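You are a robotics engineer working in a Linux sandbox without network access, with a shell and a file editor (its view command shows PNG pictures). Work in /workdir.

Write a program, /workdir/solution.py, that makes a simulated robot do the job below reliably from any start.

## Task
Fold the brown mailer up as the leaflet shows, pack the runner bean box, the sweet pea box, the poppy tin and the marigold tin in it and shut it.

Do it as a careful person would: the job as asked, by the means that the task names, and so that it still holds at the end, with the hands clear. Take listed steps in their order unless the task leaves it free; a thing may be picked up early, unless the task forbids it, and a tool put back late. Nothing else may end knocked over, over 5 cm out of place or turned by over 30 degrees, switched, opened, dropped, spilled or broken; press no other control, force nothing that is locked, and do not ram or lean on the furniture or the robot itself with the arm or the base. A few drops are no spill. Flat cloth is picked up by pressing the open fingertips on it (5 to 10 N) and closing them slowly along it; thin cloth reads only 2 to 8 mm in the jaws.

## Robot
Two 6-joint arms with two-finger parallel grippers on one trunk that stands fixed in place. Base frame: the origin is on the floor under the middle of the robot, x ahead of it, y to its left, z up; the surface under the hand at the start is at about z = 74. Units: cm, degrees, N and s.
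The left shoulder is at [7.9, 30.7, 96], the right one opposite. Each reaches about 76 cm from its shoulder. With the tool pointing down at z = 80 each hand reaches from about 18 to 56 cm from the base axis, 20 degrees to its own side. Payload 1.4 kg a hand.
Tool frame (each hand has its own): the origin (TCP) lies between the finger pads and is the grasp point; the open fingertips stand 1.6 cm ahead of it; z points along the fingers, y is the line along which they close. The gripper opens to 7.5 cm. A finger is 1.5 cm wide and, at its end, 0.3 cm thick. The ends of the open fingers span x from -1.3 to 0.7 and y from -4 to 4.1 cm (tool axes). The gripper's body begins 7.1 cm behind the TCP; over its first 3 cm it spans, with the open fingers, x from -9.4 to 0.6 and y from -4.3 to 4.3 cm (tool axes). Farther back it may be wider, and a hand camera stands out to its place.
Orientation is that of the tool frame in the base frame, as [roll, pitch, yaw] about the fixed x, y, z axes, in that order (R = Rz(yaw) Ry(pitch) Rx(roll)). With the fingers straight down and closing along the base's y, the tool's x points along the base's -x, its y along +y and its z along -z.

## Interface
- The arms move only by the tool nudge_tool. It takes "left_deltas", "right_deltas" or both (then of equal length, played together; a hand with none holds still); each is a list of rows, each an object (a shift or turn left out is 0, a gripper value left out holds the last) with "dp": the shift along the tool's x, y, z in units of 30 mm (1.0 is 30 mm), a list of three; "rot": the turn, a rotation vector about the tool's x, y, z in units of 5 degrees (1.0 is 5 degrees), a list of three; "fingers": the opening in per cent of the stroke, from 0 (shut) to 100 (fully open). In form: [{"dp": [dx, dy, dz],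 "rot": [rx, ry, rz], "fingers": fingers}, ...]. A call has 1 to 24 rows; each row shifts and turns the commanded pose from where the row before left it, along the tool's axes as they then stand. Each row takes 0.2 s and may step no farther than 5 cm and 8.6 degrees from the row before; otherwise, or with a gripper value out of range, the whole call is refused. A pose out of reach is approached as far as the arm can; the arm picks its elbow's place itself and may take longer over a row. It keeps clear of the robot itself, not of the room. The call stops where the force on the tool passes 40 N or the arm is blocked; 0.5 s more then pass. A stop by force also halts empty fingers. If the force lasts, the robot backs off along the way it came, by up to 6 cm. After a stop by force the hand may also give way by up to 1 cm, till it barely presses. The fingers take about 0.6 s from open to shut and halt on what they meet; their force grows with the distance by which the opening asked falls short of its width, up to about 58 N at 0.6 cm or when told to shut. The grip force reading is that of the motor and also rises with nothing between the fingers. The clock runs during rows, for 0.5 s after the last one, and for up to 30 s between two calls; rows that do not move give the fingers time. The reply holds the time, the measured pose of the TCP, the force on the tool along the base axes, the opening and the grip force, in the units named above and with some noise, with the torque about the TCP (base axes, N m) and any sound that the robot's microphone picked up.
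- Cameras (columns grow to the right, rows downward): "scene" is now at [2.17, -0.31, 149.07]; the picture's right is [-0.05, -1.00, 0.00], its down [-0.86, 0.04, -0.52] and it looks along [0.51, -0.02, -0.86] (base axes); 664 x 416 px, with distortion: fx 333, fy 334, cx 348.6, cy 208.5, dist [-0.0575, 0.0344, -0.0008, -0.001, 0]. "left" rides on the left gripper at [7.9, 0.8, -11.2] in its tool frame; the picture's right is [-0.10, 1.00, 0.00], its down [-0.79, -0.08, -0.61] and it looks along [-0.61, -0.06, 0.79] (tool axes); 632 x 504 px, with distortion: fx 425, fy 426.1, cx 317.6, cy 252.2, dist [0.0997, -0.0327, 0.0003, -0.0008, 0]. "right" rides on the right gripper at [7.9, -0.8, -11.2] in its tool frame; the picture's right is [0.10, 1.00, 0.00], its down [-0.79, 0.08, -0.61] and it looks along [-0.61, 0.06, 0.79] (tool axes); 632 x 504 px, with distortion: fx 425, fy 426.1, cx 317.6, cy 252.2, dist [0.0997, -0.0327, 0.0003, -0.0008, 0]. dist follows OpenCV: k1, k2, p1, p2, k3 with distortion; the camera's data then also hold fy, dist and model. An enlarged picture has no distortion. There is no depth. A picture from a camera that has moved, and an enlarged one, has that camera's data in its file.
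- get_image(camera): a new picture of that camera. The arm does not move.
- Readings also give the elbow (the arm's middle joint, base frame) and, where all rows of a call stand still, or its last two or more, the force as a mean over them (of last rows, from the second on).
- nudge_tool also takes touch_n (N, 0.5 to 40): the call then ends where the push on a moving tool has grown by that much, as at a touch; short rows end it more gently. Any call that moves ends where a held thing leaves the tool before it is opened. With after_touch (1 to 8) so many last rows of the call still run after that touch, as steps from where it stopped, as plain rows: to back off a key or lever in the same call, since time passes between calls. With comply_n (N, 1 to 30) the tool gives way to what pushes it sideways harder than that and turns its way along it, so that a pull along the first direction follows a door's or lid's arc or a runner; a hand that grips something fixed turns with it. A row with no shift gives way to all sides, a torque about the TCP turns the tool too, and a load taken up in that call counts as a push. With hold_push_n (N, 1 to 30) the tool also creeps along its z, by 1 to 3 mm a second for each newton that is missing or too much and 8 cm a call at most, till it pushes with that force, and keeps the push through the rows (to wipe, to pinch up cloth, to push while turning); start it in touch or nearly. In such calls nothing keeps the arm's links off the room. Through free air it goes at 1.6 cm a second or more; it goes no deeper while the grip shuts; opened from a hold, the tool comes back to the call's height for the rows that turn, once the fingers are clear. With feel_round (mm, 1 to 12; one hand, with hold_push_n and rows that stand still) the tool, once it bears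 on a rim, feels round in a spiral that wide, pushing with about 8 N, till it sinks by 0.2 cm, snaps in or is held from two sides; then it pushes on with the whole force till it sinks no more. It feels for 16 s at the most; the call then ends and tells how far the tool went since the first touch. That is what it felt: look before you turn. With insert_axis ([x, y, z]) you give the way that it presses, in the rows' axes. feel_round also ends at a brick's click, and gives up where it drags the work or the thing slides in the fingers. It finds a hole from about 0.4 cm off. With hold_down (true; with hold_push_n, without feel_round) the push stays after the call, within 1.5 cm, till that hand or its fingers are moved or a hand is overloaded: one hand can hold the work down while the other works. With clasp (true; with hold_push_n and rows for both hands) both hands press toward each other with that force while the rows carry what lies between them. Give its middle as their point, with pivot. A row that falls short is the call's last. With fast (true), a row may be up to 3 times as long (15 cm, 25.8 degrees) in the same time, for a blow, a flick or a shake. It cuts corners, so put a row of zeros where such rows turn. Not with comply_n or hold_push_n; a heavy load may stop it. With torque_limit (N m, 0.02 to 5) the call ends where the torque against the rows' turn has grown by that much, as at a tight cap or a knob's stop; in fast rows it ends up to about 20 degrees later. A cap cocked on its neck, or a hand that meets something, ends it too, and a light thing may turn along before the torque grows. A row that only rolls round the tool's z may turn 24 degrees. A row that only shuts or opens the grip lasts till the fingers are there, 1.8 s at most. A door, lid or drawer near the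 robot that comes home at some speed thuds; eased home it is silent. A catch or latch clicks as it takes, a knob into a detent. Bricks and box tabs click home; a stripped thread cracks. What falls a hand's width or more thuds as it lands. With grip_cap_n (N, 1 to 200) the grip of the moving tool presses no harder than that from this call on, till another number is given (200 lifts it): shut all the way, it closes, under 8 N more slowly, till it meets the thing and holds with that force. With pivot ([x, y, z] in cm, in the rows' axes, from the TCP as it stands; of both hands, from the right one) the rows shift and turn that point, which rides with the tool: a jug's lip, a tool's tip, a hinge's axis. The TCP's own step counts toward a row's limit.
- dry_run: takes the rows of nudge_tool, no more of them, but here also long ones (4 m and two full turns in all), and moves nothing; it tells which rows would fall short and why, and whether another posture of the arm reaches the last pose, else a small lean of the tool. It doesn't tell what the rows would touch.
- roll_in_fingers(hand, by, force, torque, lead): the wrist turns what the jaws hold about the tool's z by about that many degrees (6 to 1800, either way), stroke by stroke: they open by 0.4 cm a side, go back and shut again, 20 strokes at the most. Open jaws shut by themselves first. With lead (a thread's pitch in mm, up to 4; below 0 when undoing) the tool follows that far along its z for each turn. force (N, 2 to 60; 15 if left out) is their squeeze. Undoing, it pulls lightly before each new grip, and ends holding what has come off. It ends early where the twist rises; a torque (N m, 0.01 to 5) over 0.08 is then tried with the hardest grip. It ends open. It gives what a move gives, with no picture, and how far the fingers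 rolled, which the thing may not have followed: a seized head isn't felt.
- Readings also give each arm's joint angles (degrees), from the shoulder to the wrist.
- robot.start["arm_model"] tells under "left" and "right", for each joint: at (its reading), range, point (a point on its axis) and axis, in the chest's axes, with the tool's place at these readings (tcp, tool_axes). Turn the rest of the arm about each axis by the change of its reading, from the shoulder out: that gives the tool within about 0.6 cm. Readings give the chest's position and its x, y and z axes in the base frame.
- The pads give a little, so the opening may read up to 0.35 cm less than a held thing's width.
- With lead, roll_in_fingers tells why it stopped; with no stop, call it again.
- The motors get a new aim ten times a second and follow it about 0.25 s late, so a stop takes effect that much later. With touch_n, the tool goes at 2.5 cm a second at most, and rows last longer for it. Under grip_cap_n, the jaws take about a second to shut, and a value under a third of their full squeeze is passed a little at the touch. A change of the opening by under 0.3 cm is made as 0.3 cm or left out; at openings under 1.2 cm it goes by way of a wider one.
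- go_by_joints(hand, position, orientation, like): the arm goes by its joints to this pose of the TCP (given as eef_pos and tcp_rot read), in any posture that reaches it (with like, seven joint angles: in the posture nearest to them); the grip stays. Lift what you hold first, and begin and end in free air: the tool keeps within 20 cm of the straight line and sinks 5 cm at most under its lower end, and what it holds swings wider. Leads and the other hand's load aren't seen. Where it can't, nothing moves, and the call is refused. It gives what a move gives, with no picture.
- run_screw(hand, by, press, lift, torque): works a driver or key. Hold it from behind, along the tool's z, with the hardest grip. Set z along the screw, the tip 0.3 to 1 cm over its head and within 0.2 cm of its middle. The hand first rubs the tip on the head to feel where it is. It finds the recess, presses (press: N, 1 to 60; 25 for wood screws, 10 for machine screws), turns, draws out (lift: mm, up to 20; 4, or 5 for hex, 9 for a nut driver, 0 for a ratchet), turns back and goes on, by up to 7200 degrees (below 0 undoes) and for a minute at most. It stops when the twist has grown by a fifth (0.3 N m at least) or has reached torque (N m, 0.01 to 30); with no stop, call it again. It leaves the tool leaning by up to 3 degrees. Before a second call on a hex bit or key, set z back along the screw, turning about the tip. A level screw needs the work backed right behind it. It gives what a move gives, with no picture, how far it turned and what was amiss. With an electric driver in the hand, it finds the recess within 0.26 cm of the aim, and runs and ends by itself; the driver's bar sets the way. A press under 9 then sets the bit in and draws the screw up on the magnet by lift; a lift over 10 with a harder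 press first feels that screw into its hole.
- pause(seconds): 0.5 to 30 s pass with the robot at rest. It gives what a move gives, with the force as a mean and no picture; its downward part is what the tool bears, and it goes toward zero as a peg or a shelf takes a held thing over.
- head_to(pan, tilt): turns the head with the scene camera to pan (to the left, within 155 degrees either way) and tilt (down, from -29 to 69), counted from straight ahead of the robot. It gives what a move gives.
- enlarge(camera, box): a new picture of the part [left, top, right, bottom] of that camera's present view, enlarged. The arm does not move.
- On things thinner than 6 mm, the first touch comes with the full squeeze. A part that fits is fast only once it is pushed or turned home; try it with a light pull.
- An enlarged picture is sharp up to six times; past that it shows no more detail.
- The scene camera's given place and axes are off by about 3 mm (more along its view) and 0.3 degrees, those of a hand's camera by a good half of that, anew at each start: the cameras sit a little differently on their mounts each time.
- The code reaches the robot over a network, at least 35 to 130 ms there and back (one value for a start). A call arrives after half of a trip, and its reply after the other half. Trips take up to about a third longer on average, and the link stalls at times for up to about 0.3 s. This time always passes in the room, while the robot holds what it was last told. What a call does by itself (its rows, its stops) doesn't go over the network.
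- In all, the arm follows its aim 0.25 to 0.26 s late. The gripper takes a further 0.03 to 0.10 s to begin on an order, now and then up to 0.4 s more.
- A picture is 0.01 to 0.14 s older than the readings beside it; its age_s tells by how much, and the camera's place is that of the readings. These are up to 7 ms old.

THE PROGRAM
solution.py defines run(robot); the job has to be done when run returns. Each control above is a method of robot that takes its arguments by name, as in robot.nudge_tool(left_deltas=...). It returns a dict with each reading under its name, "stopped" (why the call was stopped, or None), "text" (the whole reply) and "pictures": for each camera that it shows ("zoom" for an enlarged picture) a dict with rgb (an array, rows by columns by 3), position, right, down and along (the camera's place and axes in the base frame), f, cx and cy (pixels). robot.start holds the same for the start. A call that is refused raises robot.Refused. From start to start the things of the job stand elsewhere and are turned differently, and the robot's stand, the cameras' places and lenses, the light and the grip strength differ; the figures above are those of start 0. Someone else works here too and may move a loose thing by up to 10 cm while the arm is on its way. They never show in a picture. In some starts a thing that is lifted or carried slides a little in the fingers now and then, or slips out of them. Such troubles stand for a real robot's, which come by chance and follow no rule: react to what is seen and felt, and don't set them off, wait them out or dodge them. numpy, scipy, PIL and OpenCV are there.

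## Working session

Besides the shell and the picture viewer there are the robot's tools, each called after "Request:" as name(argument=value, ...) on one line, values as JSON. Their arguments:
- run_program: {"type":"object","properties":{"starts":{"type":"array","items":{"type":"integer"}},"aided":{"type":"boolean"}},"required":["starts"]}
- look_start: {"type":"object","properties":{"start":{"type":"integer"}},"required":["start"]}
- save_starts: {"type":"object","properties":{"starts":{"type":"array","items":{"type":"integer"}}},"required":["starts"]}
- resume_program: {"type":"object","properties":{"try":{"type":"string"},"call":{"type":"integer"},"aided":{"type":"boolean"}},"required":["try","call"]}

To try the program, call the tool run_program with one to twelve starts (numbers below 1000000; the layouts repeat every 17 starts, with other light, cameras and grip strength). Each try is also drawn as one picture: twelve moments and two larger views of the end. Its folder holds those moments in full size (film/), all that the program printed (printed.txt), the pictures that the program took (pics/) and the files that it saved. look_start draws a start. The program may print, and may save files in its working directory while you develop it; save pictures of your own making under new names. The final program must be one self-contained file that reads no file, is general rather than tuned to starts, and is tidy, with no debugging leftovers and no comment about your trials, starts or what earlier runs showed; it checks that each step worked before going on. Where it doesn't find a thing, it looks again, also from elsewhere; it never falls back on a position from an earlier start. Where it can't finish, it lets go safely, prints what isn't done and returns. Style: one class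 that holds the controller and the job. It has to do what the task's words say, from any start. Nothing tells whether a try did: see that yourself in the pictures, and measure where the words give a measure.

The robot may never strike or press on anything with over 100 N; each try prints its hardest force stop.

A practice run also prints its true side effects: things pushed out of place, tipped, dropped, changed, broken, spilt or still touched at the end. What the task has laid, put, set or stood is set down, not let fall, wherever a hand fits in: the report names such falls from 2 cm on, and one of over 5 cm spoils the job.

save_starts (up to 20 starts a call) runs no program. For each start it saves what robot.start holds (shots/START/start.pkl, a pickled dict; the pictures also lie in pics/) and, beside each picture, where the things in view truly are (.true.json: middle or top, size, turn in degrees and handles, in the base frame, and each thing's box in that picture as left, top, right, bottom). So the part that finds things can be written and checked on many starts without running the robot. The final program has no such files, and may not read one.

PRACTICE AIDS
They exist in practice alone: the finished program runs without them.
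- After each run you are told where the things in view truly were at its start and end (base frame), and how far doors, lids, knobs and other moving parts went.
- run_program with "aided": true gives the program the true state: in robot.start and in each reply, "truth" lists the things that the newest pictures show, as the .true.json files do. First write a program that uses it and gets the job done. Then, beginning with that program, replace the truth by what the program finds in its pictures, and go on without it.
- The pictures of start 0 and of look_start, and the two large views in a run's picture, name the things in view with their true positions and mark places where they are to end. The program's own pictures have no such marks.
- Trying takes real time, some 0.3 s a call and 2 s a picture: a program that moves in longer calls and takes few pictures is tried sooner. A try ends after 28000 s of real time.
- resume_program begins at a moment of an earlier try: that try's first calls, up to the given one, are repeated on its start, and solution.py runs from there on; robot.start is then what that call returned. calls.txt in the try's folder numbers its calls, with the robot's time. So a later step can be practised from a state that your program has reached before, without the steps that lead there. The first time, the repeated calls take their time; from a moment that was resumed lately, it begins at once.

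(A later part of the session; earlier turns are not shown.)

Request:
run_program(starts=[200,217,234,201,202,203,205,210,213,215], aided=true)

```text
start 200: the program ran to its end; ended at 165 s after 136 calls; force stops 0; side effects: none; picture: runs/102_start200/film.png
truly, at the start (base frame, cm): brown mailer middle [27.0, 11.5, 74.1], turned -123.0 degrees; runner bean box middle [42.6, 44.3, 75.0], turned -136.0 degrees; brown mailer inside top [27.3, 11.3, 74.3], turned -123.0 degrees; sweet pea box middle [31.2, 42.4, 74.9], turned -174.0 degrees; poppy tin middle [41.3, -24.1, 74.8], turned -62.0 degrees; marigold tin middle [23.2, -31.4, 74.8], turned -159.0 degrees; brown mailer right back ear middle [27.4, -3.3, 74.1], turned to 0.0 degrees (shut 90.0, open 0.0); brown mailer right outer wall middle [19.9, 0.6, 74.1], turned to -0.0 degrees (shut 90.0, open 0.0); brown mailer right wall top middle [18.1, -2.1, 74.1], turned to 0.0 degrees (shut 90.0, open 0.0); brown mailer right lid wing middle [35.2, -7.1, 74.1], turned to 0.0 degrees (shut 90.0, open 0.0); brown mailer right inner wall middle [16.4, -4.8, 74.1], turned to 0.0 degrees (shut 90.0, open 0.0); brown mailer back wall middle [34.2, 6.8, 74.1], turned to -0.0 degrees (shut 90.0, open 0.0); brown mailer left front ear middle [26.6, 26.4, 74.1], turned to -0.0 degrees (shut 90.0, open 0.0); brown mailer left wall top middle [35.8, 25.1, 74.1], turned to 0.0 degrees (shut 90.0, open 0.0); brown mailer left inner wall middle [37.6, 27.8, 74.1], turned to 0.0 degrees (shut 90.0, open 0.0); brown mailer left outer wall middle [34.1, 22.4, 74.1], turned to -0.0 degrees (shut 90.0, open 0.0)
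truly, at the end (base frame, cm): brown mailer middle [27.0, 11.5, 74.1], turned -123.0 degrees; runner bean box middle [42.6, 44.3, 75.0], turned -136.0 degrees; brown mailer inside top [27.3, 11.3, 74.3], turned -123.0 degrees; sweet pea box middle [34.1, 54.7, 74.9], turned -139.0 degrees; poppy tin middle [41.3, -24.1, 74.8], turned -62.0 degrees; marigold tin middle [18.2, -36.1, 74.8], turned -158.0 degrees; brown mailer left front ear middle [26.6, 26.4, 74.1], turned to -0.0 degrees (shut 90.0, open 0.0); brown mailer left inner wall middle [37.6, 27.8, 74.1], turned to 0.0 degrees (shut 90.0, open 0.0); brown mailer left wall top middle [35.8, 25.1, 74.1], turned to 0.0 degrees (shut 90.0, open 0.0); brown mailer left outer wall middle [34.1, 22.4, 74.1], turned to -0.0 degrees (shut 90.0, open 0.0); brown mailer front wall middle [19.8, 16.2, 74.1], turned to 0.0 degrees (shut 90.0, open 0.0); brown mailer left back ear middle [40.7, 17.2, 74.1], turned to 0.0 degrees (shut 90.0, open 0.0)
truly, parts that move: brown mailer right back ear turns from 90 (shut) to 0 (open) degrees: 0 at the start, 0 to 0 on the way, 0 at the end; brown mailer right outer wall turns from 90 (shut) to 0 (open) degrees: -0 at the start, -0 to -0 on the way, -0 at the end; brown mailer right wall top turns from 90 (shut) to 0 (open) degrees: 0 at the start, 0 to 0 on the way, 0 at the end; brown mailer right lid wing turns from 90 (shut) to 0 (open) degrees: 0 at the start, 0 to 0 on the way, 0 at the end; brown mailer right inner wall turns from 90 (shut) to 0 (open) degrees: 0 at the start, 0 to 0 on the way, 0 at the end; brown mailer back wall turns from 90 (shut) to 0 (open) degrees: -0 at the start, -0 to -0 on the way, -0 at the end; brown mailer left front ear turns from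 90 (shut) to 0 (open) degrees: -0 at the start, -0 to -0 on the way, -0 at the end; brown mailer left wall top turns from 90 (shut) to 0 (open) degrees: 0 at the start, 0 to 0 on the way, 0 at the end
FAILED Unfinished('not all the packs were found')

start 217: the program ran to its end; ended at 932 s after 385 calls; force stops 0; side effects: none; picture: runs/102_start217/film.png
truly, at the start (base frame, cm): brown mailer middle [27.0, 11.5, 74.1], turned -123.0 degrees; runner bean box middle [42.6, 44.3, 75.0], turned -136.0 degrees; brown mailer inside top [27.3, 11.3, 74.3], turned -123.0 degrees; sweet pea box middle [31.2, 42.4, 74.9], turned -174.0 degrees; poppy tin middle [41.3, -24.1, 74.8], turned -62.0 degrees; marigold tin middle [23.2, -31.4, 74.8], turned -159.0 degrees; brown mailer right back ear middle [27.4, -3.3, 74.1], turned to 0.0 degrees (shut 90.0, open 0.0); brown mailer right outer wall middle [19.9, 0.6, 74.1], turned to -0.0 degrees (shut 90.0, open 0.0); brown mailer right wall top middle [18.1, -2.1, 74.1], turned to 0.0 degrees (shut 90.0, open 0.0); brown mailer right lid wing middle [35.2, -7.1, 74.1], turned to 0.0 degrees (shut 90.0, open 0.0); brown mailer right inner wall middle [16.4, -4.8, 74.1], turned to 0.0 degrees (shut 90.0, open 0.0); brown mailer back wall middle [34.2, 6.8, 74.1], turned to -0.0 degrees (shut 90.0, open 0.0); brown mailer lid middle [41.2, 2.3, 74.1], turned to -0.0 degrees (shut 90.0, open 0.0); brown mailer front wall middle [19.8, 16.2, 74.1], turned to 0.0 degrees (shut 90.0, open 0.0); brown mailer tuck flap middle [47.9, -2.1, 74.1], turned to -0.0 degrees (shut 90.0, open 0.0); brown mailer left back ear middle [40.7, 17.2, 74.1], turned to 0.0 degrees (shut 90.0, open 0.0)
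truly, at the end (base frame, cm): sweet pea box middle [39.7, 1.9, 75.2], turned 179.0 degrees; brown mailer left wall top middle [39.1, 14.9, 80.0], turned to 83.0 degrees (shut 90.0, open 0.0); brown mailer left outer wall middle [39.1, 15.2, 77.1], turned to 89.6 degrees (shut 90.0, open 0.0); brown mailer left inner wall middle [39.1, 14.5, 77.2], turned to 96.2 degrees (shut 90.0, open 0.0)
truly, parts that move: brown mailer right back ear turns from 90 (shut) to 0 (open) degrees: 0 at the start, -22.1 to 150 on the way, 89.5 at the end; brown mailer right outer wall turns from 90 (shut) to 0 (open) degrees: -0 at the start, -0 to 90.5 on the way, 89.6 at the end; brown mailer right wall top turns from 90 (shut) to 0 (open) degrees: 0 at the start, 0 to 92.2 on the way, 82.3 at the end; brown mailer right lid wing turns from 90 (shut) to 0 (open) degrees: 0 at the start, 0 to 165.1 on the way, 98.7 at the end; brown mailer right inner wall turns from 90 (shut) to 0 (open) degrees: 0 at the start, -0.2 to 109.6 on the way, 97 at the end; brown mailer back wall turns from 90 (shut) to 0 (open) degrees: -0 at the start, -0 to 145.6 on the way, 91.1 at the end; brown mailer lid turns from 90 (shut) to 0 (open) degrees: -0 at the start, -6.3 to 91.3 on the way, 91.3 at the end; brown mailer front wall turns from 90 (shut) to 0 (open) degrees: 0 at the start, 0 to 140.5 on the way, 89.3 at the end

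start 234: the program ran to its end; ended at 155 s after 141 calls; force stops 0; side effects: none; picture: runs/102_start234/film.png
truly, at the start (base frame, cm): brown mailer middle [27.0, 11.5, 74.1], turned -123.0 degrees; runner bean box middle [42.6, 44.3, 75.0], turned -136.0 degrees; brown mailer inside top [27.3, 11.3, 74.3], turned -123.0 degrees; sweet pea box middle [31.2, 42.4, 74.9], turned -174.0 degrees; poppy tin middle [41.3, -24.1, 74.8], turned -62.0 degrees; marigold tin middle [23.2, -31.4, 74.8], turned -159.0 degrees; brown mailer left outer wall middle [34.1, 22.4, 74.1], turned to -0.0 degrees (shut 90.0, open 0.0); brown mailer left wall top middle [35.8, 25.1, 74.1], turned to 0.0 degrees (shut 90.0, open 0.0); brown mailer left front ear middle [26.6, 26.4, 74.1], turned to -0.0 degrees (shut 90.0, open 0.0); brown mailer left inner wall middle [37.6, 27.8, 74.1], turned to 0.0 degrees (shut 90.0, open 0.0); brown mailer left back ear middle [40.7, 17.2, 74.1], turned to 0.0 degrees (shut 90.0, open 0.0); brown mailer front wall middle [19.8, 16.2, 74.1], turned to 0.0 degrees (shut 90.0, open 0.0); brown mailer back wall middle [34.2, 6.8, 74.1], turned to -0.0 degrees (shut 90.0, open 0.0); brown mailer left lid wing middle [47.3, 11.5, 74.1], turned to 0.0 degrees (shut 90.0, open 0.0); brown mailer lid middle [41.2, 2.3, 74.1], turned to -0.0 degrees (shut 90.0, open 0.0); brown mailer right outer wall middle [19.9, 0.6, 74.1], turned to -0.0 degrees (shut 90.0, open 0.0)
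truly, at the end (base frame, cm): brown mailer middle [27.0, 11.5, 74.1], turned -123.0 degrees; runner bean box middle [42.6, 44.3, 75.0], turned -136.0 degrees; brown mailer inside top [27.3, 11.3, 74.3], turned -123.0 degrees; sweet pea box middle [34.1, 55.0, 74.9], turned -139.0 degrees; poppy tin middle [41.3, -24.1, 74.8], turned -62.0 degrees; marigold tin middle [17.7, -26.3, 74.8], turned -157.0 degrees; brown mailer left front ear middle [26.6, 26.4, 74.1], turned to -0.0 degrees (shut 90.0, open 0.0); brown mailer left inner wall middle [37.6, 27.8, 74.1], turned to 0.0 degrees (shut 90.0, open 0.0); brown mailer left wall top middle [35.8, 25.1, 74.1], turned to 0.0 degrees (shut 90.0, open 0.0); brown mailer left outer wall middle [34.1, 22.4, 74.1], turned to -0.0 degrees (shut 90.0, open 0.0); brown mailer front wall middle [19.8, 16.2, 74.1], turned to 0.0 degrees (shut 90.0, open 0.0); brown mailer left back ear middle [40.7, 17.2, 74.1], turned to 0.0 degrees (shut 90.0, open 0.0)
truly, parts that move: brown mailer left outer wall turns from 90 (shut) to 0 (open) degrees: -0 at the start, -0 to -0 on the way, -0 at the end; brown mailer left wall top turns from 90 (shut) to 0 (open) degrees: 0 at the start, 0 to 0 on the way, 0 at the end; brown mailer left front ear turns from 90 (shut) to 0 (open) degrees: -0 at the start, -0 to -0 on the way, -0 at the end; brown mailer left inner wall turns from 90 (shut) to 0 (open) degrees: 0 at the start, 0 to 0 on the way, 0 at the end; brown mailer left back ear turns from 90 (shut) to 0 (open) degrees: 0 at the start, 0 to 0 on the way, 0 at the end; brown mailer front wall turns from 90 (shut) to 0 (open) degrees: 0 at the start, 0 to 0 on the way, 0 at the end; brown mailer back wall turns from 90 (shut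) to 0 (open) degrees: -0 at the start, -0 to -0 on the way, -0 at the end; brown mailer left lid wing turns from 90 (shut) to 0 (open) degrees: 0 at the start, 0 to 0 on the way, 0 at the end
FAILED Unfinished('not all the packs were found')

start 201: the program ran to its end; ended at 954 s after 380 calls; force stops 0; side effects: none; picture: runs/102_start201/film.png
truly, at the start (base frame, cm): brown mailer middle [41.6, -19.6, 74.1], turned 13.0 degrees; runner bean box middle [59.2, 8.7, 75.0], turned -46.0 degrees; brown mailer inside top [41.5, -19.2, 74.3], turned 13.0 degrees; sweet pea box middle [47.4, 26.3, 74.9], turned 68.0 degrees; poppy tin middle [43.5, -49.5, 74.8], turned 111.0 degrees; marigold tin middle [37.0, -38.8, 74.8], turned -14.0 degrees; brown mailer left front ear middle [31.5, -30.5, 74.1], turned to -0.0 degrees (shut 90.0, open 0.0); brown mailer left wall top middle [25.8, -23.2, 74.1], turned to -0.0 degrees (shut 90.0, open 0.0); brown mailer left outer wall middle [28.9, -22.5, 74.1], turned to -0.0 degrees (shut 90.0, open 0.0); brown mailer left inner wall middle [22.7, -23.9, 74.1], turned to -0.0 degrees (shut 90.0, open 0.0); brown mailer left back ear middle [27.8, -14.1, 74.1], turned to 0.0 degrees (shut 90.0, open 0.0); brown mailer front wall middle [43.5, -27.9, 74.1], turned to 0.0 degrees (shut 90.0, open 0.0); brown mailer back wall middle [39.7, -11.3, 74.1], turned to -0.0 degrees (shut 90.0, open 0.0); brown mailer left lid wing middle [27.1, -5.4, 74.1], turned to 0.0 degrees (shut 90.0, open 0.0); brown mailer lid middle [37.9, -3.1, 74.1], turned to -0.0 degrees (shut 90.0, open 0.0); brown mailer right front ear middle [55.4, -25.2, 74.1], turned to -0.0 degrees (shut 90.0, open 0.0)
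truly, at the end (base frame, cm): brown mailer middle [41.9, -4.3, 74.1], turned -87.0 degrees; sweet pea box middle [42.3, -7.4, 75.2], turned 1.0 degrees; brown mailer right wall top middle [42.4, -14.0, 80.0], turned to 83.2 degrees (shut 90.0, open 0.0); drain plate middle [39.0, 76.5, 74.9], turned -90.0 degrees; brown mailer right outer wall middle [42.4, -14.4, 77.1], turned to 89.6 degrees (shut 90.0, open 0.0); brown mailer right inner wall middle [42.4, -13.7, 77.2], turned to 96.1 degrees (shut 90.0, open 0.0)
truly, parts that move: brown mailer left front ear turns from 90 (shut) to 0 (open) degrees: -0 at the start, -11.6 to 172 on the way, 89.6 at the end; brown mailer left wall top turns from 90 (shut) to 0 (open) degrees: -0 at the start, -0 to 99.2 on the way, 82.8 at the end; brown mailer left outer wall turns from 90 (shut) to 0 (open) degrees: -0 at the start, -0 to 90.6 on the way, 89.6 at the end; brown mailer left inner wall turns from 90 (shut) to 0 (open) degrees: -0 at the start, -0 to 101.9 on the way, 96.4 at the end; brown mailer left back ear turns from 90 (shut) to 0 (open) degrees: 0 at the start, -27.2 to 161.6 on the way, 89.5 at the end; brown mailer front wall turns from 90 (shut) to 0 (open) degrees: 0 at the start, 0 to 141.9 on the way, 89.4 at the end; brown mailer back wall turns from 90 (shut) to 0 (open) degrees: -0 at the start, -0 to 147.3 on the way, 90.9 at the end; brown mailer left lid wing turns from 90 (shut) to 0 (open) degrees: 0 at the start, 0 to 166.8 on the way, 98 at the end

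start 202: the program ran to its end; ended at 990 s after 405 calls; force stops 0; side effects: none; picture: runs/102_start202/film.png
truly, at the start (base frame, cm): brown mailer middle [40.2, 15.1, 74.1], turned 88.0 degrees; runner bean box middle [34.6, 54.4, 75.0], turned -53.0 degrees; brown mailer inside top [39.8, 15.2, 74.3], turned 88.0 degrees; sweet pea box middle [27.8, 43.8, 74.9], turned 92.0 degrees; poppy tin middle [30.3, -23.5, 74.8], turned -115.0 degrees; marigold tin middle [57.7, -15.3, 74.8], turned 98.0 degrees; brown mailer right back ear middle [32.2, 27.6, 74.1], turned to 0.0 degrees (shut 90.0, open 0.0); brown mailer right lid wing middle [23.5, 26.7, 74.1], turned to 0.0 degrees (shut 90.0, open 0.0); brown mailer right outer wall middle [40.6, 28.1, 74.1], turned to -0.0 degrees (shut 90.0, open 0.0); brown mailer right wall top middle [40.7, 31.4, 74.1], turned to 0.0 degrees (shut 90.0, open 0.0); brown mailer right inner wall middle [40.8, 34.6, 74.1], turned to 0.0 degrees (shut 90.0, open 0.0); brown mailer back wall middle [31.7, 15.4, 74.1], turned to -0.0 degrees (shut 90.0, open 0.0); brown mailer lid middle [23.3, 15.6, 74.1], turned to -0.0 degrees (shut 90.0, open 0.0); brown mailer right front ear middle [49.0, 27.1, 74.1], turned to -0.0 degrees (shut 90.0, open 0.0); brown mailer front wall middle [48.8, 14.9, 74.1], turned to 0.0 degrees (shut 90.0, open 0.0); brown mailer left back ear middle [31.5, 3.2, 74.1], turned to 0.0 degrees (shut 90.0, open 0.0)
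truly, at the end (base frame, cm): sweet pea box middle [40.0, 0.5, 75.2], turned -3.0 degrees; brown mailer left wall top middle [40.0, 13.3, 80.0], turned to 83.4 degrees (shut 90.0, open 0.0); brown mailer left outer wall middle [40.0, 13.6, 77.1], turned to 89.6 degrees (shut 90.0, open 0.0); brown mailer left inner wall middle [40.0, 12.9, 77.2], turned to 95.8 degrees (shut 90.0, open 0.0)
truly, parts that move: brown mailer right back ear turns from 90 (shut) to 0 (open) degrees: 0 at the start, -6.2 to 152.9 on the way, 89.5 at the end; brown mailer right lid wing turns from 90 (shut) to 0 (open) degrees: 0 at the start, 0 to 165.8 on the way, 96.6 at the end; brown mailer right outer wall turns from 90 (shut) to 0 (open) degrees: -0 at the start, -0 to 90.7 on the way, 89.6 at the end; brown mailer right wall top turns from 90 (shut) to 0 (open) degrees: 0 at the start, 0 to 98.4 on the way, 82.8 at the end; brown mailer right inner wall turns from 90 (shut) to 0 (open) degrees: 0 at the start, 0 to 110.6 on the way, 96.4 at the end; brown mailer back wall turns from 90 (shut) to 0 (open) degrees: -0 at the start, -0 to 143.9 on the way, 90.9 at the end; brown mailer lid turns from 90 (shut) to 0 (open) degrees: -0 at the start, -6.3 to 91.5 on the way, 91.5 at the end; brown mailer right front ear turns from 90 (shut) to 0 (open) degrees: -0 at the start, -18.3 to 164.7 on the way, 89.5 at the end

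start 203: the program ran to its end; ended at 969 s after 406 calls; force stops 0; side effects: none; picture: runs/102_start203/film.png
truly, at the start (base frame, cm): brown mailer middle [41.5, 8.9, 74.1], turned 59.0 degrees; runner bean box middle [64.0, 35.4, 75.0], turned 46.0 degrees; brown mailer inside top [41.1, 9.1, 74.3], turned 59.0 degrees; sweet pea box middle [45.1, 36.9, 74.9], turned -119.0 degrees; poppy tin middle [53.7, -19.9, 74.8], turned -43.0 degrees; marigold tin middle [32.1, -18.4, 74.8], turned 1.0 degrees; brown mailer left inner wall middle [31.6, -7.8, 74.1], turned to 0.0 degrees (shut 90.0, open 0.0); brown mailer left wall top middle [33.2, -5.1, 74.1], turned to 0.0 degrees (shut 90.0, open 0.0); brown mailer left outer wall middle [34.9, -2.3, 74.1], turned to -0.0 degrees (shut 90.0, open 0.0); brown mailer left front ear middle [42.5, -5.9, 74.1], turned to -0.0 degrees (shut 90.0, open 0.0); brown mailer left back ear middle [28.0, 2.6, 74.1], turned to 0.0 degrees (shut 90.0, open 0.0); brown mailer right lid wing middle [32.4, 27.1, 74.1], turned to 0.0 degrees (shut 90.0, open 0.0); brown mailer lid middle [26.9, 17.5, 74.1], turned to -0.0 degrees (shut 90.0, open 0.0); brown mailer right back ear middle [40.4, 23.7, 74.1], turned to 0.0 degrees (shut 90.0, open 0.0); brown mailer back wall middle [34.1, 13.2, 74.1], turned to -0.0 degrees (shut 90.0, open 0.0); brown mailer tuck flap middle [20.0, 21.6, 74.1], turned to -0.0 degrees (shut 90.0, open 0.0)
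truly, at the end (base frame, cm): sweet pea box middle [39.5, 1.8, 75.2], turned 177.0 degrees; brown mailer left wall top middle [39.7, 14.5, 80.0], turned to 83.2 degrees (shut 90.0, open 0.0); brown mailer left outer wall middle [39.7, 14.9, 77.1], turned to 89.6 degrees (shut 90.0, open 0.0); brown mailer left inner wall middle [39.7, 14.2, 77.2], turned to 96.0 degrees (shut 90.0, open 0.0)
truly, parts that move: brown mailer left inner wall turns from 90 (shut) to 0 (open) degrees: 0 at the start, 0 to 104.6 on the way, 96 at the end; brown mailer left wall top turns from 90 (shut) to 0 (open) degrees: 0 at the start, 0 to 98.9 on the way, 83.2 at the end; brown mailer left outer wall turns from 90 (shut) to 0 (open) degrees: -0 at the start, -0 to 90.5 on the way, 89.6 at the end; brown mailer left front ear turns from 90 (shut) to 0 (open) degrees: -0 at the start, -27.4 to 171.4 on the way, 89.5 at the end; brown mailer left back ear turns from 90 (shut) to 0 (open) degrees: 0 at the start, -14.8 to 156.6 on the way, 89.5 at the end; brown mailer right lid wing turns from 90 (shut) to 0 (open) degrees: 0 at the start, 0 to 166.8 on the way, 99.9 at the end; brown mailer lid turns from 90 (shut) to 0 (open) degrees: -0 at the start, -6.5 to 91.2 on the way, 91.2 at the end; brown mailer right back ear turns from 90 (shut) to 0 (open) degrees: 0 at the start, -0.9 to 157.4 on the way, 89.5 at the end

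start 205: the program ran to its end; ended at 964 s after 379 calls; force stops 0; side effects: none; picture: runs/102_start205/film.png
truly, at the start (base frame, cm): brown mailer middle [47.0, 2.0, 74.1], turned 14.0 degrees; runner bean box middle [57.6, 47.5, 75.0], turned 133.0 degrees; brown mailer inside top [46.9, 2.4, 74.3], turned 14.0 degrees; sweet pea box middle [44.0, 52.1, 74.9], turned -102.0 degrees; poppy tin middle [45.6, -21.2, 74.8], turned 118.0 degrees; marigold tin middle [64.3, -13.4, 74.8], turned -31.0 degrees; brown mailer left lid wing middle [32.2, 16.0, 74.1], turned to 0.0 degrees (shut 90.0, open 0.0); brown mailer lid middle [43.0, 18.5, 74.1], turned to -0.0 degrees (shut 90.0, open 0.0); brown mailer tuck flap middle [41.1, 26.3, 74.1], turned to -0.0 degrees (shut 90.0, open 0.0); brown mailer left back ear middle [33.1, 7.3, 74.1], turned to 0.0 degrees (shut 90.0, open 0.0); brown mailer back wall middle [45.0, 10.3, 74.1], turned to -0.0 degrees (shut 90.0, open 0.0); brown mailer right lid wing middle [53.8, 21.1, 74.1], turned to 0.0 degrees (shut 90.0, open 0.0); brown mailer left outer wall middle [34.3, -1.0, 74.1], turned to -0.0 degrees (shut 90.0, open 0.0); brown mailer left wall top middle [31.2, -1.8, 74.1], turned to -0.0 degrees (shut 90.0, open 0.0); brown mailer left inner wall middle [28.1, -2.5, 74.1], turned to -0.0 degrees (shut 90.0, open 0.0); brown mailer right back ear middle [56.9, 13.0, 74.1], turned to 0.0 degrees (shut 90.0, open 0.0)
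truly, at the end (base frame, cm): brown mailer middle [40.8, 6.8, 74.1], turned -94.0 degrees; sweet pea box middle [41.3, 3.5, 75.2], turned 175.0 degrees; brown mailer left wall top middle [41.4, 16.5, 80.0], turned to 83.6 degrees (shut 90.0, open 0.0); brown mailer left outer wall middle [41.4, 16.9, 77.1], turned to 89.6 degrees (shut 90.0, open 0.0); brown mailer left inner wall middle [41.4, 16.2, 77.2], turned to 95.6 degrees (shut 90.0, open 0.0); brown mailer front wall middle [35.1, 7.2, 77.0], turned to 89.3 degrees (shut 90.0, open 0.0); brown mailer tuck flap middle [35.4, 7.1, 76.9], turned to 88.1 degrees (shut 90.0, open 0.0)
truly, parts that move: brown mailer left lid wing turns from 90 (shut) to 0 (open) degrees: 0 at the start, 0 to 167.4 on the way, 98 at the end; brown mailer lid turns from 90 (shut) to 0 (open) degrees: -0 at the start, -7.2 to 91.4 on the way, 91.4 at the end; brown mailer tuck flap turns from 90 (shut) to 0 (open) degrees: -0 at the start, -0 to 116.3 on the way, 88.1 at the end; brown mailer left back ear turns from 90 (shut) to 0 (open) degrees: 0 at the start, -17.3 to 162.9 on the way, 89.5 at the end; brown mailer back wall turns from 90 (shut) to 0 (open) degrees: -0 at the start, -0 to 143.7 on the way, 91 at the end; brown mailer right lid wing turns from 90 (shut) to 0 (open) degrees: 0 at the start, 0 to 166.9 on the way, 99.8 at the end; brown mailer left outer wall turns from 90 (shut) to 0 (open) degrees: -0 at the start, -0 to 90.7 on the way, 89.6 at the end; brown mailer left wall top turns from 90 (shut) to 0 (open) degrees: -0 at the start, -0 to 98.8 on the way, 83.6 at the end

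start 210: the program ran to its end; ended at 1026 s after 431 calls; force stops 0; side effects: none; picture: runs/102_start210/film.png
truly, at the start (base frame, cm): brown mailer middle [46.3, -3.5, 74.1], turned -104.0 degrees; runner bean box middle [61.3, 25.4, 75.0], turned -72.0 degrees; brown mailer inside top [46.7, -3.6, 74.3], turned -104.0 degrees; sweet pea box middle [38.4, 27.0, 74.9], turned -17.0 degrees; poppy tin middle [58.5, -40.3, 74.8], turned -125.0 degrees; marigold tin middle [50.7, -28.8, 74.8], turned -82.0 degrees; brown mailer left front ear middle [41.1, 10.4, 74.1], turned to -0.0 degrees (shut 90.0, open 0.0); brown mailer front wall middle [38.1, -1.4, 74.1], turned to 0.0 degrees (shut 90.0, open 0.0); brown mailer left outer wall middle [49.5, 9.1, 74.1], turned to -0.0 degrees (shut 90.0, open 0.0); brown mailer right front ear middle [35.2, -13.3, 74.1], turned to -0.0 degrees (shut 90.0, open 0.0); brown mailer left wall top middle [50.3, 12.3, 74.1], turned to 0.0 degrees (shut 90.0, open 0.0); brown mailer left inner wall middle [51.1, 15.4, 74.1], turned to 0.0 degrees (shut 90.0, open 0.0); brown mailer right wall top middle [42.4, -19.2, 74.1], turned to 0.0 degrees (shut 90.0, open 0.0); brown mailer right inner wall middle [41.6, -22.3, 74.1], turned to 0.0 degrees (shut 90.0, open 0.0); brown mailer right outer wall middle [43.2, -16.1, 74.1], turned to -0.0 degrees (shut 90.0, open 0.0); brown mailer left back ear middle [57.5, 6.3, 74.1], turned to 0.0 degrees (shut 90.0, open 0.0)
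truly, at the end (base frame, cm): sweet pea box middle [40.6, -3.1, 75.2], turned 0.0 degrees; brown mailer right wall top middle [40.5, -9.9, 80.0], turned to 82.1 degrees (shut 90.0, open 0.0); brown mailer left wall top middle [40.1, 9.6, 80.0], turned to 83.2 degrees (shut 90.0, open 0.0); brown mailer right outer wall middle [40.5, -10.2, 77.1], turned to 89.6 degrees (shut 90.0, open 0.0); brown mailer right inner wall middle [40.5, -9.5, 77.2], turned to 97.1 degrees (shut 90.0, open 0.0); brown mailer left outer wall middle [40.1, 10.0, 77.1], turned to 89.6 degrees (shut 90.0, open 0.0); brown mailer left inner wall middle [40.1, 9.3, 77.2], turned to 96.1 degrees (shut 90.0, open 0.0)
truly, parts that move: brown mailer left front ear turns from 90 (shut) to 0 (open) degrees: -0 at the start, -9.7 to 172 on the way, 89.5 at the end; brown mailer front wall turns from 90 (shut) to 0 (open) degrees: 0 at the start, -0.3 to 141.8 on the way, 89.3 at the end; brown mailer left outer wall turns from 90 (shut) to 0 (open) degrees: -0 at the start, -0 to 90.4 on the way, 89.6 at the end; brown mailer right front ear turns from 90 (shut) to 0 (open) degrees: -0 at the start, -11.4 to 170.4 on the way, 89.5 at the end; brown mailer left wall top turns from 90 (shut) to 0 (open) degrees: 0 at the start, 0 to 99 on the way, 83.2 at the end; brown mailer left inner wall turns from 90 (shut) to 0 (open) degrees: 0 at the start, 0 to 105.6 on the way, 96.1 at the end; brown mailer right wall top turns from 90 (shut) to 0 (open) degrees: 0 at the start, 0 to 95 on the way, 82.1 at the end; brown mailer right inner wall turns from 90 (shut) to 0 (open) degrees: 0 at the start, 0 to 110.9 on the way, 97.1 at the end

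start 213: the program ran to its end; ended at 971 s after 404 calls; force stops 0; side effects: none; picture: runs/102_start213/film.png
truly, at the start (base frame, cm): brown mailer middle [31.3, -0.2, 74.1], turned -99.0 degrees; runner bean box middle [32.8, 36.5, 75.0], turned 43.0 degrees; brown mailer inside top [31.7, -0.3, 74.3], turned -99.0 degrees; sweet pea box middle [48.8, 18.0, 74.9], turned -130.0 degrees; poppy tin middle [40.0, -32.6, 74.8], turned -169.0 degrees; marigold tin middle [39.7, -22.1, 74.8], turned -69.0 degrees; brown mailer right outer wall middle [29.1, -13.1, 74.1], turned to -0.0 degrees (shut 90.0, open 0.0); brown mailer right wall top middle [28.6, -16.3, 74.1], turned to 0.0 degrees (shut 90.0, open 0.0); brown mailer right back ear middle [37.6, -13.7, 74.1], turned to 0.0 degrees (shut 90.0, open 0.0); brown mailer right inner wall middle [28.1, -19.4, 74.1], turned to 0.0 degrees (shut 90.0, open 0.0); brown mailer right front ear middle [21.0, -10.9, 74.1], turned to -0.0 degrees (shut 90.0, open 0.0); brown mailer back wall middle [39.7, -1.7, 74.1], turned to -0.0 degrees (shut 90.0, open 0.0); brown mailer left outer wall middle [33.4, 12.6, 74.1], turned to -0.0 degrees (shut 90.0, open 0.0); brown mailer left wall top middle [34.0, 15.8, 74.1], turned to 0.0 degrees (shut 90.0, open 0.0); brown mailer left front ear middle [25.0, 13.2, 74.1], turned to -0.0 degrees (shut 90.0, open 0.0); brown mailer left inner wall middle [34.5, 18.9, 74.1], turned to 0.0 degrees (shut 90.0, open 0.0)
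truly, at the end (base frame, cm): sweet pea box middle [41.1, -4.3, 75.2], turned 179.0 degrees; brown mailer right wall top middle [41.1, -11.1, 80.0], turned to 82.7 degrees (shut 90.0, open 0.0); brown mailer right outer wall middle [41.1, -11.5, 77.1], turned to 89.6 degrees (shut 90.0, open 0.0); drain plate middle [34.0, 81.5, 74.9], turned -90.0 degrees; brown mailer right inner wall middle [41.1, -10.7, 77.2], turned to 96.5 degrees (shut 90.0, open 0.0); brown mailer left wall top middle [41.1, 8.4, 80.0], turned to 82.5 degrees (shut 90.0, open 0.0)
truly, parts that move: brown mailer right outer wall turns from 90 (shut) to 0 (open) degrees: -0 at the start, -0 to 90.5 on the way, 89.6 at the end; brown mailer right wall top turns from 90 (shut) to 0 (open) degrees: 0 at the start, -0.3 to 98.5 on the way, 82.7 at the end; brown mailer right back ear turns from 90 (shut) to 0 (open) degrees: 0 at the start, -26.6 to 146.9 on the way, 89.5 at the end; brown mailer right inner wall turns from 90 (shut) to 0 (open) degrees: 0 at the start, -0.4 to 109.2 on the way, 96.5 at the end; brown mailer right front ear turns from 90 (shut) to 0 (open) degrees: -0 at the start, -10.9 to 167 on the way, 89.5 at the end; brown mailer back wall turns from 90 (shut) to 0 (open) degrees: -0 at the start, -0 to 147.1 on the way, 91.2 at the end; brown mailer left outer wall turns from 90 (shut) to 0 (open) degrees: -0 at the start, -0 to 90.4 on the way, 89.6 at the end; brown mailer left wall top turns from 90 (shut) to 0 (open) degrees: 0 at the start, 0 to 98.8 on the way, 82.5 at the end

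start 215: the program ran to its end; ended at 1043 s after 422 calls; force stops 0; side effects: none; picture: runs/102_start215/film.png
truly, at the start (base frame, cm): brown mailer middle [55.2, -15.1, 74.1], turned 109.0 degrees; runner bean box middle [73.7, 17.8, 75.0], turned -89.0 degrees; brown mailer inside top [54.8, -15.3, 74.3], turned 109.0 degrees; sweet pea box middle [40.6, 11.4, 74.9], turned 163.0 degrees; poppy tin middle [64.3, -47.7, 74.8], turned 128.0 degrees; marigold tin middle [50.9, -40.0, 74.8], turned -94.0 degrees; brown mailer right lid wing middle [35.4, -10.3, 74.1], turned to 0.0 degrees (shut 90.0, open 0.0); brown mailer right back ear middle [43.2, -6.3, 74.1], turned to 0.0 degrees (shut 90.0, open 0.0); brown mailer right inner wall middle [48.8, 3.2, 74.1], turned to 0.0 degrees (shut 90.0, open 0.0); brown mailer right wall top middle [49.8, 0.2, 74.1], turned to 0.0 degrees (shut 90.0, open 0.0); brown mailer right outer wall middle [50.9, -2.9, 74.1], turned to -0.0 degrees (shut 90.0, open 0.0); brown mailer lid middle [39.1, -20.7, 74.1], turned to -0.0 degrees (shut 90.0, open 0.0); brown mailer tuck flap middle [31.6, -23.3, 74.1], turned to -0.0 degrees (shut 90.0, open 0.0); brown mailer back wall middle [47.1, -17.9, 74.1], turned to -0.0 degrees (shut 90.0, open 0.0); brown mailer right front ear middle [59.1, -0.8, 74.1], turned to -0.0 degrees (shut 90.0, open 0.0); brown mailer left lid wing middle [42.7, -31.2, 74.1], turned to 0.0 degrees (shut 90.0, open 0.0)
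truly, at the end (base frame, cm): sweet pea box middle [41.5, -6.0, 75.2], turned 180.0 degrees; brown mailer right wall top middle [41.4, -12.8, 80.0], turned to 82.3 degrees (shut 90.0, open 0.0); brown mailer right outer wall middle [41.4, -13.1, 77.1], turned to 89.6 degrees (shut 90.0, open 0.0); brown mailer right inner wall middle [41.4, -12.4, 77.2], turned to 96.9 degrees (shut 90.0, open 0.0); drain plate middle [49.0, 76.5, 74.9], turned -90.0 degrees
truly, parts that move: brown mailer right lid wing turns from 90 (shut) to 0 (open) degrees: 0 at the start, 0 to 166.4 on the way, 99.6 at the end; brown mailer right back ear turns from 90 (shut) to 0 (open) degrees: 0 at the start, -25.2 to 146.4 on the way, 89.5 at the end; brown mailer right inner wall turns from 90 (shut) to 0 (open) degrees: 0 at the start, 0 to 111.1 on the way, 96.9 at the end; brown mailer right wall top turns from 90 (shut) to 0 (open) degrees: 0 at the start, 0 to 96.6 on the way, 82.3 at the end; brown mailer right outer wall turns from 90 (shut) to 0 (open) degrees: -0 at the start, -0 to 90.5 on the way, 89.6 at the end; brown mailer lid turns from 90 (shut) to 0 (open) degrees: -0 at the start, -7.2 to 91.3 on the way, 91.3 at the end; brown mailer tuck flap turns from 90 (shut) to 0 (open) degrees: -0 at the start, -0 to 116.3 on the way, 88.3 at the end; brown mailer back wall turns from 90 (shut) to 0 (open) degrees: -0 at the start, -0 to 146.7 on the way, 91.1 at the end
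```

```bash
cd /workdir && cut -c1-200 runs/102_start200/log.txt | head -40; echo; cut -c1-200 runs/102_start234/log.txt | head -30; grep -E "INTERR|!!|Trace|route|lookout|not seen|rake|set down False" runs/102_start2{17,01,02,03,05,10,13,15}/log.txt | grep -v "held thing left" | cut -c1-200
```

```text
[28/25] calibration left 8 [ 0.05 -0.01  0.  ]
[50/44] calibration right 8 [-0.    0.02  0.  ]
[50/44] CHECKPOINT prep 102_start200 call 44
[50/48] stage sweet pea box [31. 42.] [34.   54.75]
[54/50] take sweet pea box ('l', 0, 30, 0, 0.5) [0.2 0.2] 0
[60/52] gap 4.68 12.3 [0.  0.  0.1]
[66/55] set down True 4.68 [ 0.1 -0.   0.2]
[72/63] stage marigold tin [ 24. -32.] [ 38.   -43.25]
[75/65] take marigold tin ('r', -12, 30, 0, 0.5) [-4.7 -4.3] 1
[80/87] lookout ['marigold tin']
[88/91] lookout ['marigold tin']
[96/95] lookout ['marigold tin']
[106/99] lookout ['marigold tin']
[110/103] lookout ['marigold tin']
[116/107] lookout ['marigold tin']
[124/111] lookout ['marigold tin']
[129/115] lookout ['marigold tin']
[136/119] lookout ['marigold tin']
[146/123] lookout ['marigold tin']
[150/127] lookout ['marigold tin']
[156/131] lookout ['marigold tin']
Traceback (most recent call last):
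  File "solution.py", line 2036, in run
    try: f(robot)
         ~^^^^^^^
  File "solution.py", line 2047, in run
    chain(MailerJob.fresh(robot))
    ~~~~~^^^^^^^^^^^^^^^^^^^^^^^^
  File "solution.py", line 2044, in chain
    S[n](); j.save(n)
    ~~~~^^
  File "solution.py", line 1208, in clear_table
    raise Unfinished("not all the packs were found")
<run_path>.Unfinished: not all the packs were found

[27/25] calibration left 8 [0.06 0.03 0.  ]
[48/44] calibration right 8 [-0.01 -0.02  0.  ]
[48/44] CHECKPOINT prep 102_start234 call 44
[48/53] stage sweet pea box [31. 42.] [34.   54.75]
[51/55] take sweet pea box ('l', 0, 30, 0, 0.5) [-0.  -0.1] 1
[57/57] gap 4.73 6.3 [-0.  -0.   0.1]
[62/60] set down True 4.73 [-0.  -0.1 -0. ]
[68/68] stage marigold tin [ 23. -32.] [ 38.   -43.25]
[71/70] take marigold tin ('r', -12, 30, 0, 0.5) [-4.4  4.3] 4
[76/92] lookout ['marigold tin']
[83/96] lookout ['marigold tin']
[90/100] lookout ['marigold tin']
[99/104] lookout ['marigold tin']
[103/108] lookout ['marigold tin']
[109/112] lookout ['marigold tin']
[117/116] lookout ['marigold tin']
[122/120] lookout ['marigold tin']
[128/124] lookout ['marigold tin']
[137/128] lookout ['marigold tin']
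[141/132] lookout ['marigold tin']
[147/136] lookout ['marigold tin']
Traceback (most recent call last):
  File "solution.py", line 2036, in run
    try: f(robot)
         ~^^^^^^^
  File "solution.py", line 2047, in run
    chain(MailerJob.fresh(robot))
    ~~~~~^^^^^^^^^^^^^^^^^^^^^^^^
  File "solution.py", line 2044, in chain
    S[n](); j.save(n)
runs/102_start210/log.txt:[703/305] set down False 1.69 [0. 0. 0.]
runs/102_start215/log.txt:[110/88] rake 50 1
```

```bash
cd /workdir && cat src/d_packs.py
```

```text
    # ----- Seeing the table and the packs -----

    def survey(self):
        """Find the table's top, and the part of it that the leaflet takes."""
        picture = self.scene()
        _, table, hue = self.colours(picture)
        level = picture["rgb"].mean(2)
        white = (np.linalg.norm(hue - (0, 0.06), axis=2) < 0.13) & (level > 1.25 * np.median(level[table]))
        grid = np.dstack(np.meshgrid(np.arange(10, 110, 0.5), np.arange(-80, 80, 0.5), TABLE))

        def largest(mask):
            _, labels, stats, _ = cv2.connectedComponentsWithStats(mask.astype(np.uint8))
            if stats[1:, cv2.CC_STAT_AREA].max(initial=0) < 400:
                raise Unfinished("the table and the leaflet were not made out")
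            points = grid[labels == 1 + stats[1:, cv2.CC_STAT_AREA].argmax()][:, :2]
            return cv2.convexHull(points.astype(np.float32))[:, 0].astype(float)

        pixels = project(picture, grid)
        self.top = largest(cv2.morphologyEx(sample(table, pixels), cv2.MORPH_CLOSE, np.ones((3, 3))) > 0.5)
        self.leaflet = largest((sample(white, pixels) > 0.5) & (depth_in(self.top, grid) > 3))
        self.middle = (self.top[:, 1].min() + self.top[:, 1].max()) / 4

    def pack_mask(self, picture, name):
        apart = np.linalg.norm(self.colours(picture)[2] - PACKS[name].hue, axis=2)
        mask = (apart < 0.5 * np.linalg.norm(PACKS[name].hue - TABLE_HUE)).astype(np.uint8)
        return cv2.morphologyEx(cv2.medianBlur(mask, 3), cv2.MORPH_CLOSE, np.ones((7, 7)))

    def fit_pack(self, picture, name, share=0.6):
        """The pack of this name, if the picture shows that share of its outline on the table."""
        kind, mask = PACKS[name], self.pack_mask(picture, name)
        ways = np.array([(cos(a), sin(a)) for a in range(0, 360, 10)])
        box = np.array([*product((-0.5, 0.5), (-0.5, 0.5), (0, 1))])
        length, width, height = kind.size
        contours = cv2.findContours(mask, cv2.RETR_EXTERNAL, cv2.CHAIN_APPROX_SIMPLE)[0]
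        found = []
        for contour in sorted(contours, key=lambda c: -cv2.contourArea(cv2.convexHull(c)))[:3]:
            contour = contour[:, 0].astype(float)
            ray = camera_pose(picture)[1] @ np.r_[(contour.mean(0) - (picture["cx"], picture["cy"])) / picture["f"], 1]
            distance = (TABLE + 1 - picture["position"][2]) / min(ray[2], -0.01)
            middle = picture["position"] + distance * ray
            farthest = contour[np.argmax(contour @ ways.T, axis=0)]
            whole = in_view(picture, farthest, 1)
            if whole.mean() < share or depth_in(self.top, middle) < -1:
                continue

            def misses(x, size):
                corners = project(picture, np.r_[x[:2], TABLE] + (box * size - box * 0.15) @ turn(Z, x[2]).T)
                miss = np.max(corners @ ways.T, axis=0) - np.sum(farthest * ways, axis=1)
                return miss[whole] * distance / picture["f"]

            for size, yaw in product((kind.size, (length, height, width), (width, height, length)), (0, 60, 120)):
                fit = least_squares(misses, np.r_[middle[:2], yaw], x_scale=(1, 1, 15), args=(size,),
                                    loss="soft_l1", f_scale=0.15, max_nfev=15)
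                found.append((np.abs(fit.fun).mean() + 0.05 * (size != kind.size),
                              Pack(np.r_[fit.x[:2], TABLE], turn(Z, fit.x[2]), vec(*size))))
        miss, pack = min(found, key=lambda f: f[0], default=(1, None))
        self.dev_set(miss=miss)
        return pack if miss < 0.3 else None

    def find_packs(self, names):
        """Look for packs on the table: where they were last seen, all over it, and with the hands' cameras."""
        known = [self.packs.pop(name).foot for name in names if name in self.packs]
        (near, right), (_, left) = self.top.min(0), self.top.max(0)
        tiles = [vec(x, y, TABLE) for x in near + vec(12, 28, 44)
                 for y in np.linspace(right + 14, left - 14, 5)]
        for place in known + tiles:
            missing = [name for name in names if name not in self.packs]
            if not missing:
                break
            picture = self.scene([place], 14)
            for name in missing:
                if pack := self.fit_pack(picture, name):
                    self.packs[name] = pack
        for hand, x, y in product(HANDS, (30, 44), (42, 22, 2)):
            missing = [name for name in names if name not in self.packs]
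            if missing:
                self.log("lookout", missing)
                self.move({hand: self.way_to(hand, vec(x, -y * SIDE[hand], 102), turn(Y, -35) @ DOWN, 7.5)})
                for picture, name in product((self.hand_view(hand), self.scene()), missing):
                    if name not in self.packs and (pack := self.fit_pack(picture, name)):
                        self.packs[name] = pack
                self.park()
        return all(name in self.packs for name in names)

    # ----- Handling the packs -----

    def off_packs(self, points, but=None):
        """How far the points stay from the packs on the table."""
        return min(((np.abs((points - pack.foot) @ pack.axes) - pack.size * (0.5, 0.5, 1)).max(1).min()
                    for name, pack in self.packs.items() if name != but), default=np.inf)

    def reach(self, hand, tip, axes, guess=None, opening=0, elbow=45, holding=None):
        """Joint angles if the hand gets there with ease, clear of the stand and the things."""
        hull = tip + hand_hull(opening) @ axes.T
        wrist, ends = tip + axes @ (-4.2, 0, -18.2), self.top[:, 1]
        if not ends.min() + 5 < wrist[1] < ends.max() - 5:
            return None
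        if (hull[12:, 2].min() < TABLE + 1 or depth_in(self.leaflet, hull).max() > -2
                or np.any((hull[:, 0] < STAND_FRONT + 2.2) & (np.abs(hull[:, 2] - 85.5) < 7.5))):
            return None
        u, v, w = ((hull - self.origin) @ self.axes).T
        at_walls = (np.abs(u) < 11) & (np.abs(v) < 6.7) & (w < 7)
        at_lid = (np.abs(u) < 14.6) & (np.abs(v - 7.5) < 2.5) & (w > 5)
        if self.off_packs(hull, holding) < 0.8 or self.locked and np.any(at_walls | at_lid):
            return None
        angles, margin = self.inverse(hand, tip - axes @ TIP, axes, guess)
        bend = angles[3] - self.errors[hand][3]
        return angles if margin > 7 and angles[2] > elbow and bend < WRIST_BEND else None

    def holds_at(self, grasp, foot, heading, name):
        """The waypoint at which a grasp holds a pack that lies there; None if out of reach."""
        point = Waypoint(foot + heading @ grasp.tip, heading @ grasp.axes)
        free = all(self.reach(grasp.hand, tip, point.axes, None, 7.5, 35, name) is not None
                   for tip in (point.tip, hover(point)))
        return point if free else None

    def plan_grasp(self, name, pack, for_packing):
        """The plainest grasp of a flat pack that has not failed there, and its heading in the pack's axes."""
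        if pack.size[2] > 3:
            return None
        plans = []
        for hand, quarter, lean, twist, tilt, end in product(
                HANDS, range(4), (-42, -30, -15, 0, 15, 30, 42), (0, -12, 12), (0, -9, 9), (0, 1, -1)):
            length, width = np.roll(pack.size[:2], quarter)
            plain = lean == 30 and not (quarter % 2 or tilt or end)
            if width + abs(twist) / 12 < 6.5 and (plain or not for_packing):
                cost = (abs(lean - 30) / 12 + abs(twist) / 5 + abs(tilt) / 3 + 2 * (quarter % 2) + 3 * abs(end)
                        + np.clip(pack.foot[1] * SIDE[hand] / 4, 0, 9))
                back = end * (length / 2 - 1.6) or 0.5
                plans.append((cost, hand, 90 * quarter + twist, lean, tilt, back, width))
        for _, hand, heading, lean, tilt, back, width in sorted(plans):
            axes = turn(X, tilt) @ turn(Y, -lean) @ DOWN
            lowest = np.min(hand_hull(width)[:12] @ axes[2])
            grasp = Grasp(hand, vec(-back, 0, 0.15 * pack.size[2] - lowest), axes, width)
            point = self.holds_at(grasp, pack.foot, pack.axes @ turn(Z, heading), name)
            if point and not any(np.linalg.norm(point.tip - failed.tip) < 1
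                                 and np.allclose(point.axes, failed.axes, atol=0.08) for failed in self.failed_grasps):
                self.dev_set(plan=(hand[0], heading, lean, tilt, round(back, 1)))
                return grasp, heading
        return None

    def take(self, name, grasp, heading):
        """Look at a pack from close by and grip it. False if it is not where it was, or not held."""
        hand, pack = grasp.hand, self.packs[name]
        point = self.holds_at(grasp, pack.foot, pack.axes @ turn(Z, heading), name)
        self.failed_grasps.append(point)
        if not self.move({hand: self.way_to(hand, hover(point), point.axes, 7.5) + [(None, None)]}):
            return False
        seen = self.fit_pack(self.hand_view(hand), name, 0.4)
        if seen is None or np.any(seen.size != pack.size):
            self.log("not seen", name, self.miss)
            return False
        spin = wrap(turn_of(pack.axes.T @ seen.axes)[2], 180)
        self.log("take", name, self.plan, (seen.foot - pack.foot)[:2].round(1), round(spin))
        if np.linalg.norm(seen.foot - pack.foot) > 2 or abs(spin) > 10:
            return False
        axes = pack.axes @ turn(Z, heading + spin)
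        point = Waypoint(seen.foot + axes @ grasp.tip, axes @ grasp.axes)
        if not self.move({hand: [(hover(point), point.axes), point]}, step=1.5, touch_n=18):
            return False
        self.move({hand: [(None, None, 0)]}, grip_cap_n=GENTLE_GRIP)
        self.log("gap", self.gap(hand), self.reply[hand + "_gripper_force"], self.lag(hand).round(1))
        if self.holding(grasp):
            self.failed_grasps.clear()
        return self.holding(grasp)

    def holding(self, grasp):
        return abs(self.gap(grasp.hand) - grasp.width) < 0.6

    def set_down(self, grasp, way):
        """Carry the held pack along the waypoints and let go of it; if stopped, lower it where it is."""
        hand, last = grasp.hand, way[-1]
        carried = (self.move({hand: way[:-1]}, step=3, swing=7, carrying=True) and self.holding(grasp)
                   and self.move({hand: [last, last._replace(push=-2 * Z)]}, step=1, carrying=True))
        self.log("set down", carried, self.gap(hand), self.lag(hand).round(1))
        if self.holding(grasp) and not carried:
            tip = self.aim[hand].tip
            self.move({hand: [(np.r_[tip[:2], TABLE + grasp.tip[2]], None)]}, step=1, carrying=True, touch_n=15)
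        wide = grasp.width + 0.8
        self.move({hand: [self.aim[hand]._replace(opening=wide)] * 3}, grip_cap_n=200)

    def draw_back(self, hand, distance=9):
        tip, axes = self.aim[hand][:2]
        self.move({hand: [(tip + distance * unit(Z - axes[:, 2]), None)]}, step=3)

    def rake(self, name):
        """Hook a finger over a pack's far edge and draw it nearer, or topple it if it stands on edge."""
        pack = self.packs[name]
        hand = HANDS[int(pack.foot[1] < 0)]
        away = unit((pack.foot - self.chain[hand]["point"][0]) * (1, 1, 0))
        if pack.size[2] > 3:
            away = pack.axes[:, 1] * np.sign(pack.axes[:, 1] @ away)
        local = np.round(pack.axes.T @ away, 3)
        edge = np.sign(local) * (pack.size / 2) * np.where(np.abs(local) > 0.7, 1, -0.7)
        edge = pack.foot + pack.axes @ edge + pack.size[2] * Z
        for lean, roll in product((30, 40, 50, 58), (1, -1)):
            axes = frame(sin(lean) * away - cos(lean) * Z, roll * np.cross(Z, away))
            tip = edge + axes[:, 2] + 0.4 * Z
            if self.reach(hand, tip + Z, axes, None, 0, 33, name) is not None:
                self.log("rake", lean, roll)
                if self.move({hand: self.way_to(hand, tip + 5 * (Z - away), axes, 0) + [(tip + 1.2 * Z, None)]}):
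                    self.move({hand: [(tip - k * away, None, 0, -1.5 * Z) for k in (0, 8)]}, step=1)
                return self.draw_back(hand, 6)
        raise Unfinished(f"the {name} is out of reach")

    def in_the_way(self, name):
        pack = self.packs[name]
        return abs(pack.foot[1] - self.middle) < (22 if self.locked else 39) or not self.plan_grasp(name, pack, True)

    def spare_place(self, name, grasp, heading):
        """Where, beside the work, this grasp can lay a pack so that it is easily taken again."""
        pack, shoulder = self.packs[name], self.chain[grasp.hand]["point"][0]
        blank = self.card_points()
        places = []
        for x, aside in product(range(30, 62, 2), range(41, 52, 2)):
            foot = vec(x, self.middle - SIDE[grasp.hand] * aside, TABLE)
            others = [np.linalg.norm(foot - other.foot) - 12.5 for other in self.packs.values() if other is not pack]
            room = min(np.linalg.norm(blank - foot, axis=1).min() - 7, depth_in(self.top, foot) - 6, *others)
            if room > 0:
                cost = abs(x - 39) / 4 - min(aside, 43) / 2 - min(room, 1.5)
                places.append((cost, np.degrees(np.arctan2(*(foot - shoulder)[1::-1])), tuple(foot)))
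        for (_, bearing, foot), swing in product(sorted(places), (0, -30, 30, -60, 60, -90, 90)):
            axes = turn(Z, bearing + swing)
            laid = Pack(vec(*foot), axes @ turn(Z, -90 * round(heading / 90)), pack.size)
            point = self.holds_at(grasp, laid.foot, axes, name)
            if point and self.plan_grasp(name, laid, True):
                return laid, point
        raise Unfinished(f"there is no room for the {name}")

    def clear_table(self):
        """Lay the packs beside the work, ready to be taken."""
        for _ in range(20):
            self.park()
            if not self.find_packs([name for name in PACKS if name not in self.packed]):
                raise Unfinished("not all the packs were found")
            waiting = [name for name in self.packs if self.in_the_way(name)]
            if not waiting:
                return
            plans = {name: self.plan_grasp(name, self.packs[name], False) for name in waiting}
            name = max(waiting, key=lambda n: (bool(plans[n]), abs(self.packs[n].foot[1])))
            if not plans[name]:
                self.rake(name)
                continue
            grasp, heading = plans[name]
            laid, point = self.spare_place(name, grasp, heading)
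            self.log("stage", name, self.packs[name].foot[:2].round(), laid.foot[:2])
            if self.take(name, grasp, heading):
                hand, lift = grasp.hand, 3.2 * Z
                self.move({hand: [(self.aim[hand].tip + lift, None)]}, step=1.5, carrying=True)
                self.set_down(grasp, self.way_to(hand, point.tip + lift, point.axes) + [point])
                self.packs[name] = laid
            self.move({grasp.hand: [(None, None, 7.5)] * 2}, grip_cap_n=200)
            self.draw_back(grasp.hand)
        raise Unfinished("the packs could not be laid aside")
```

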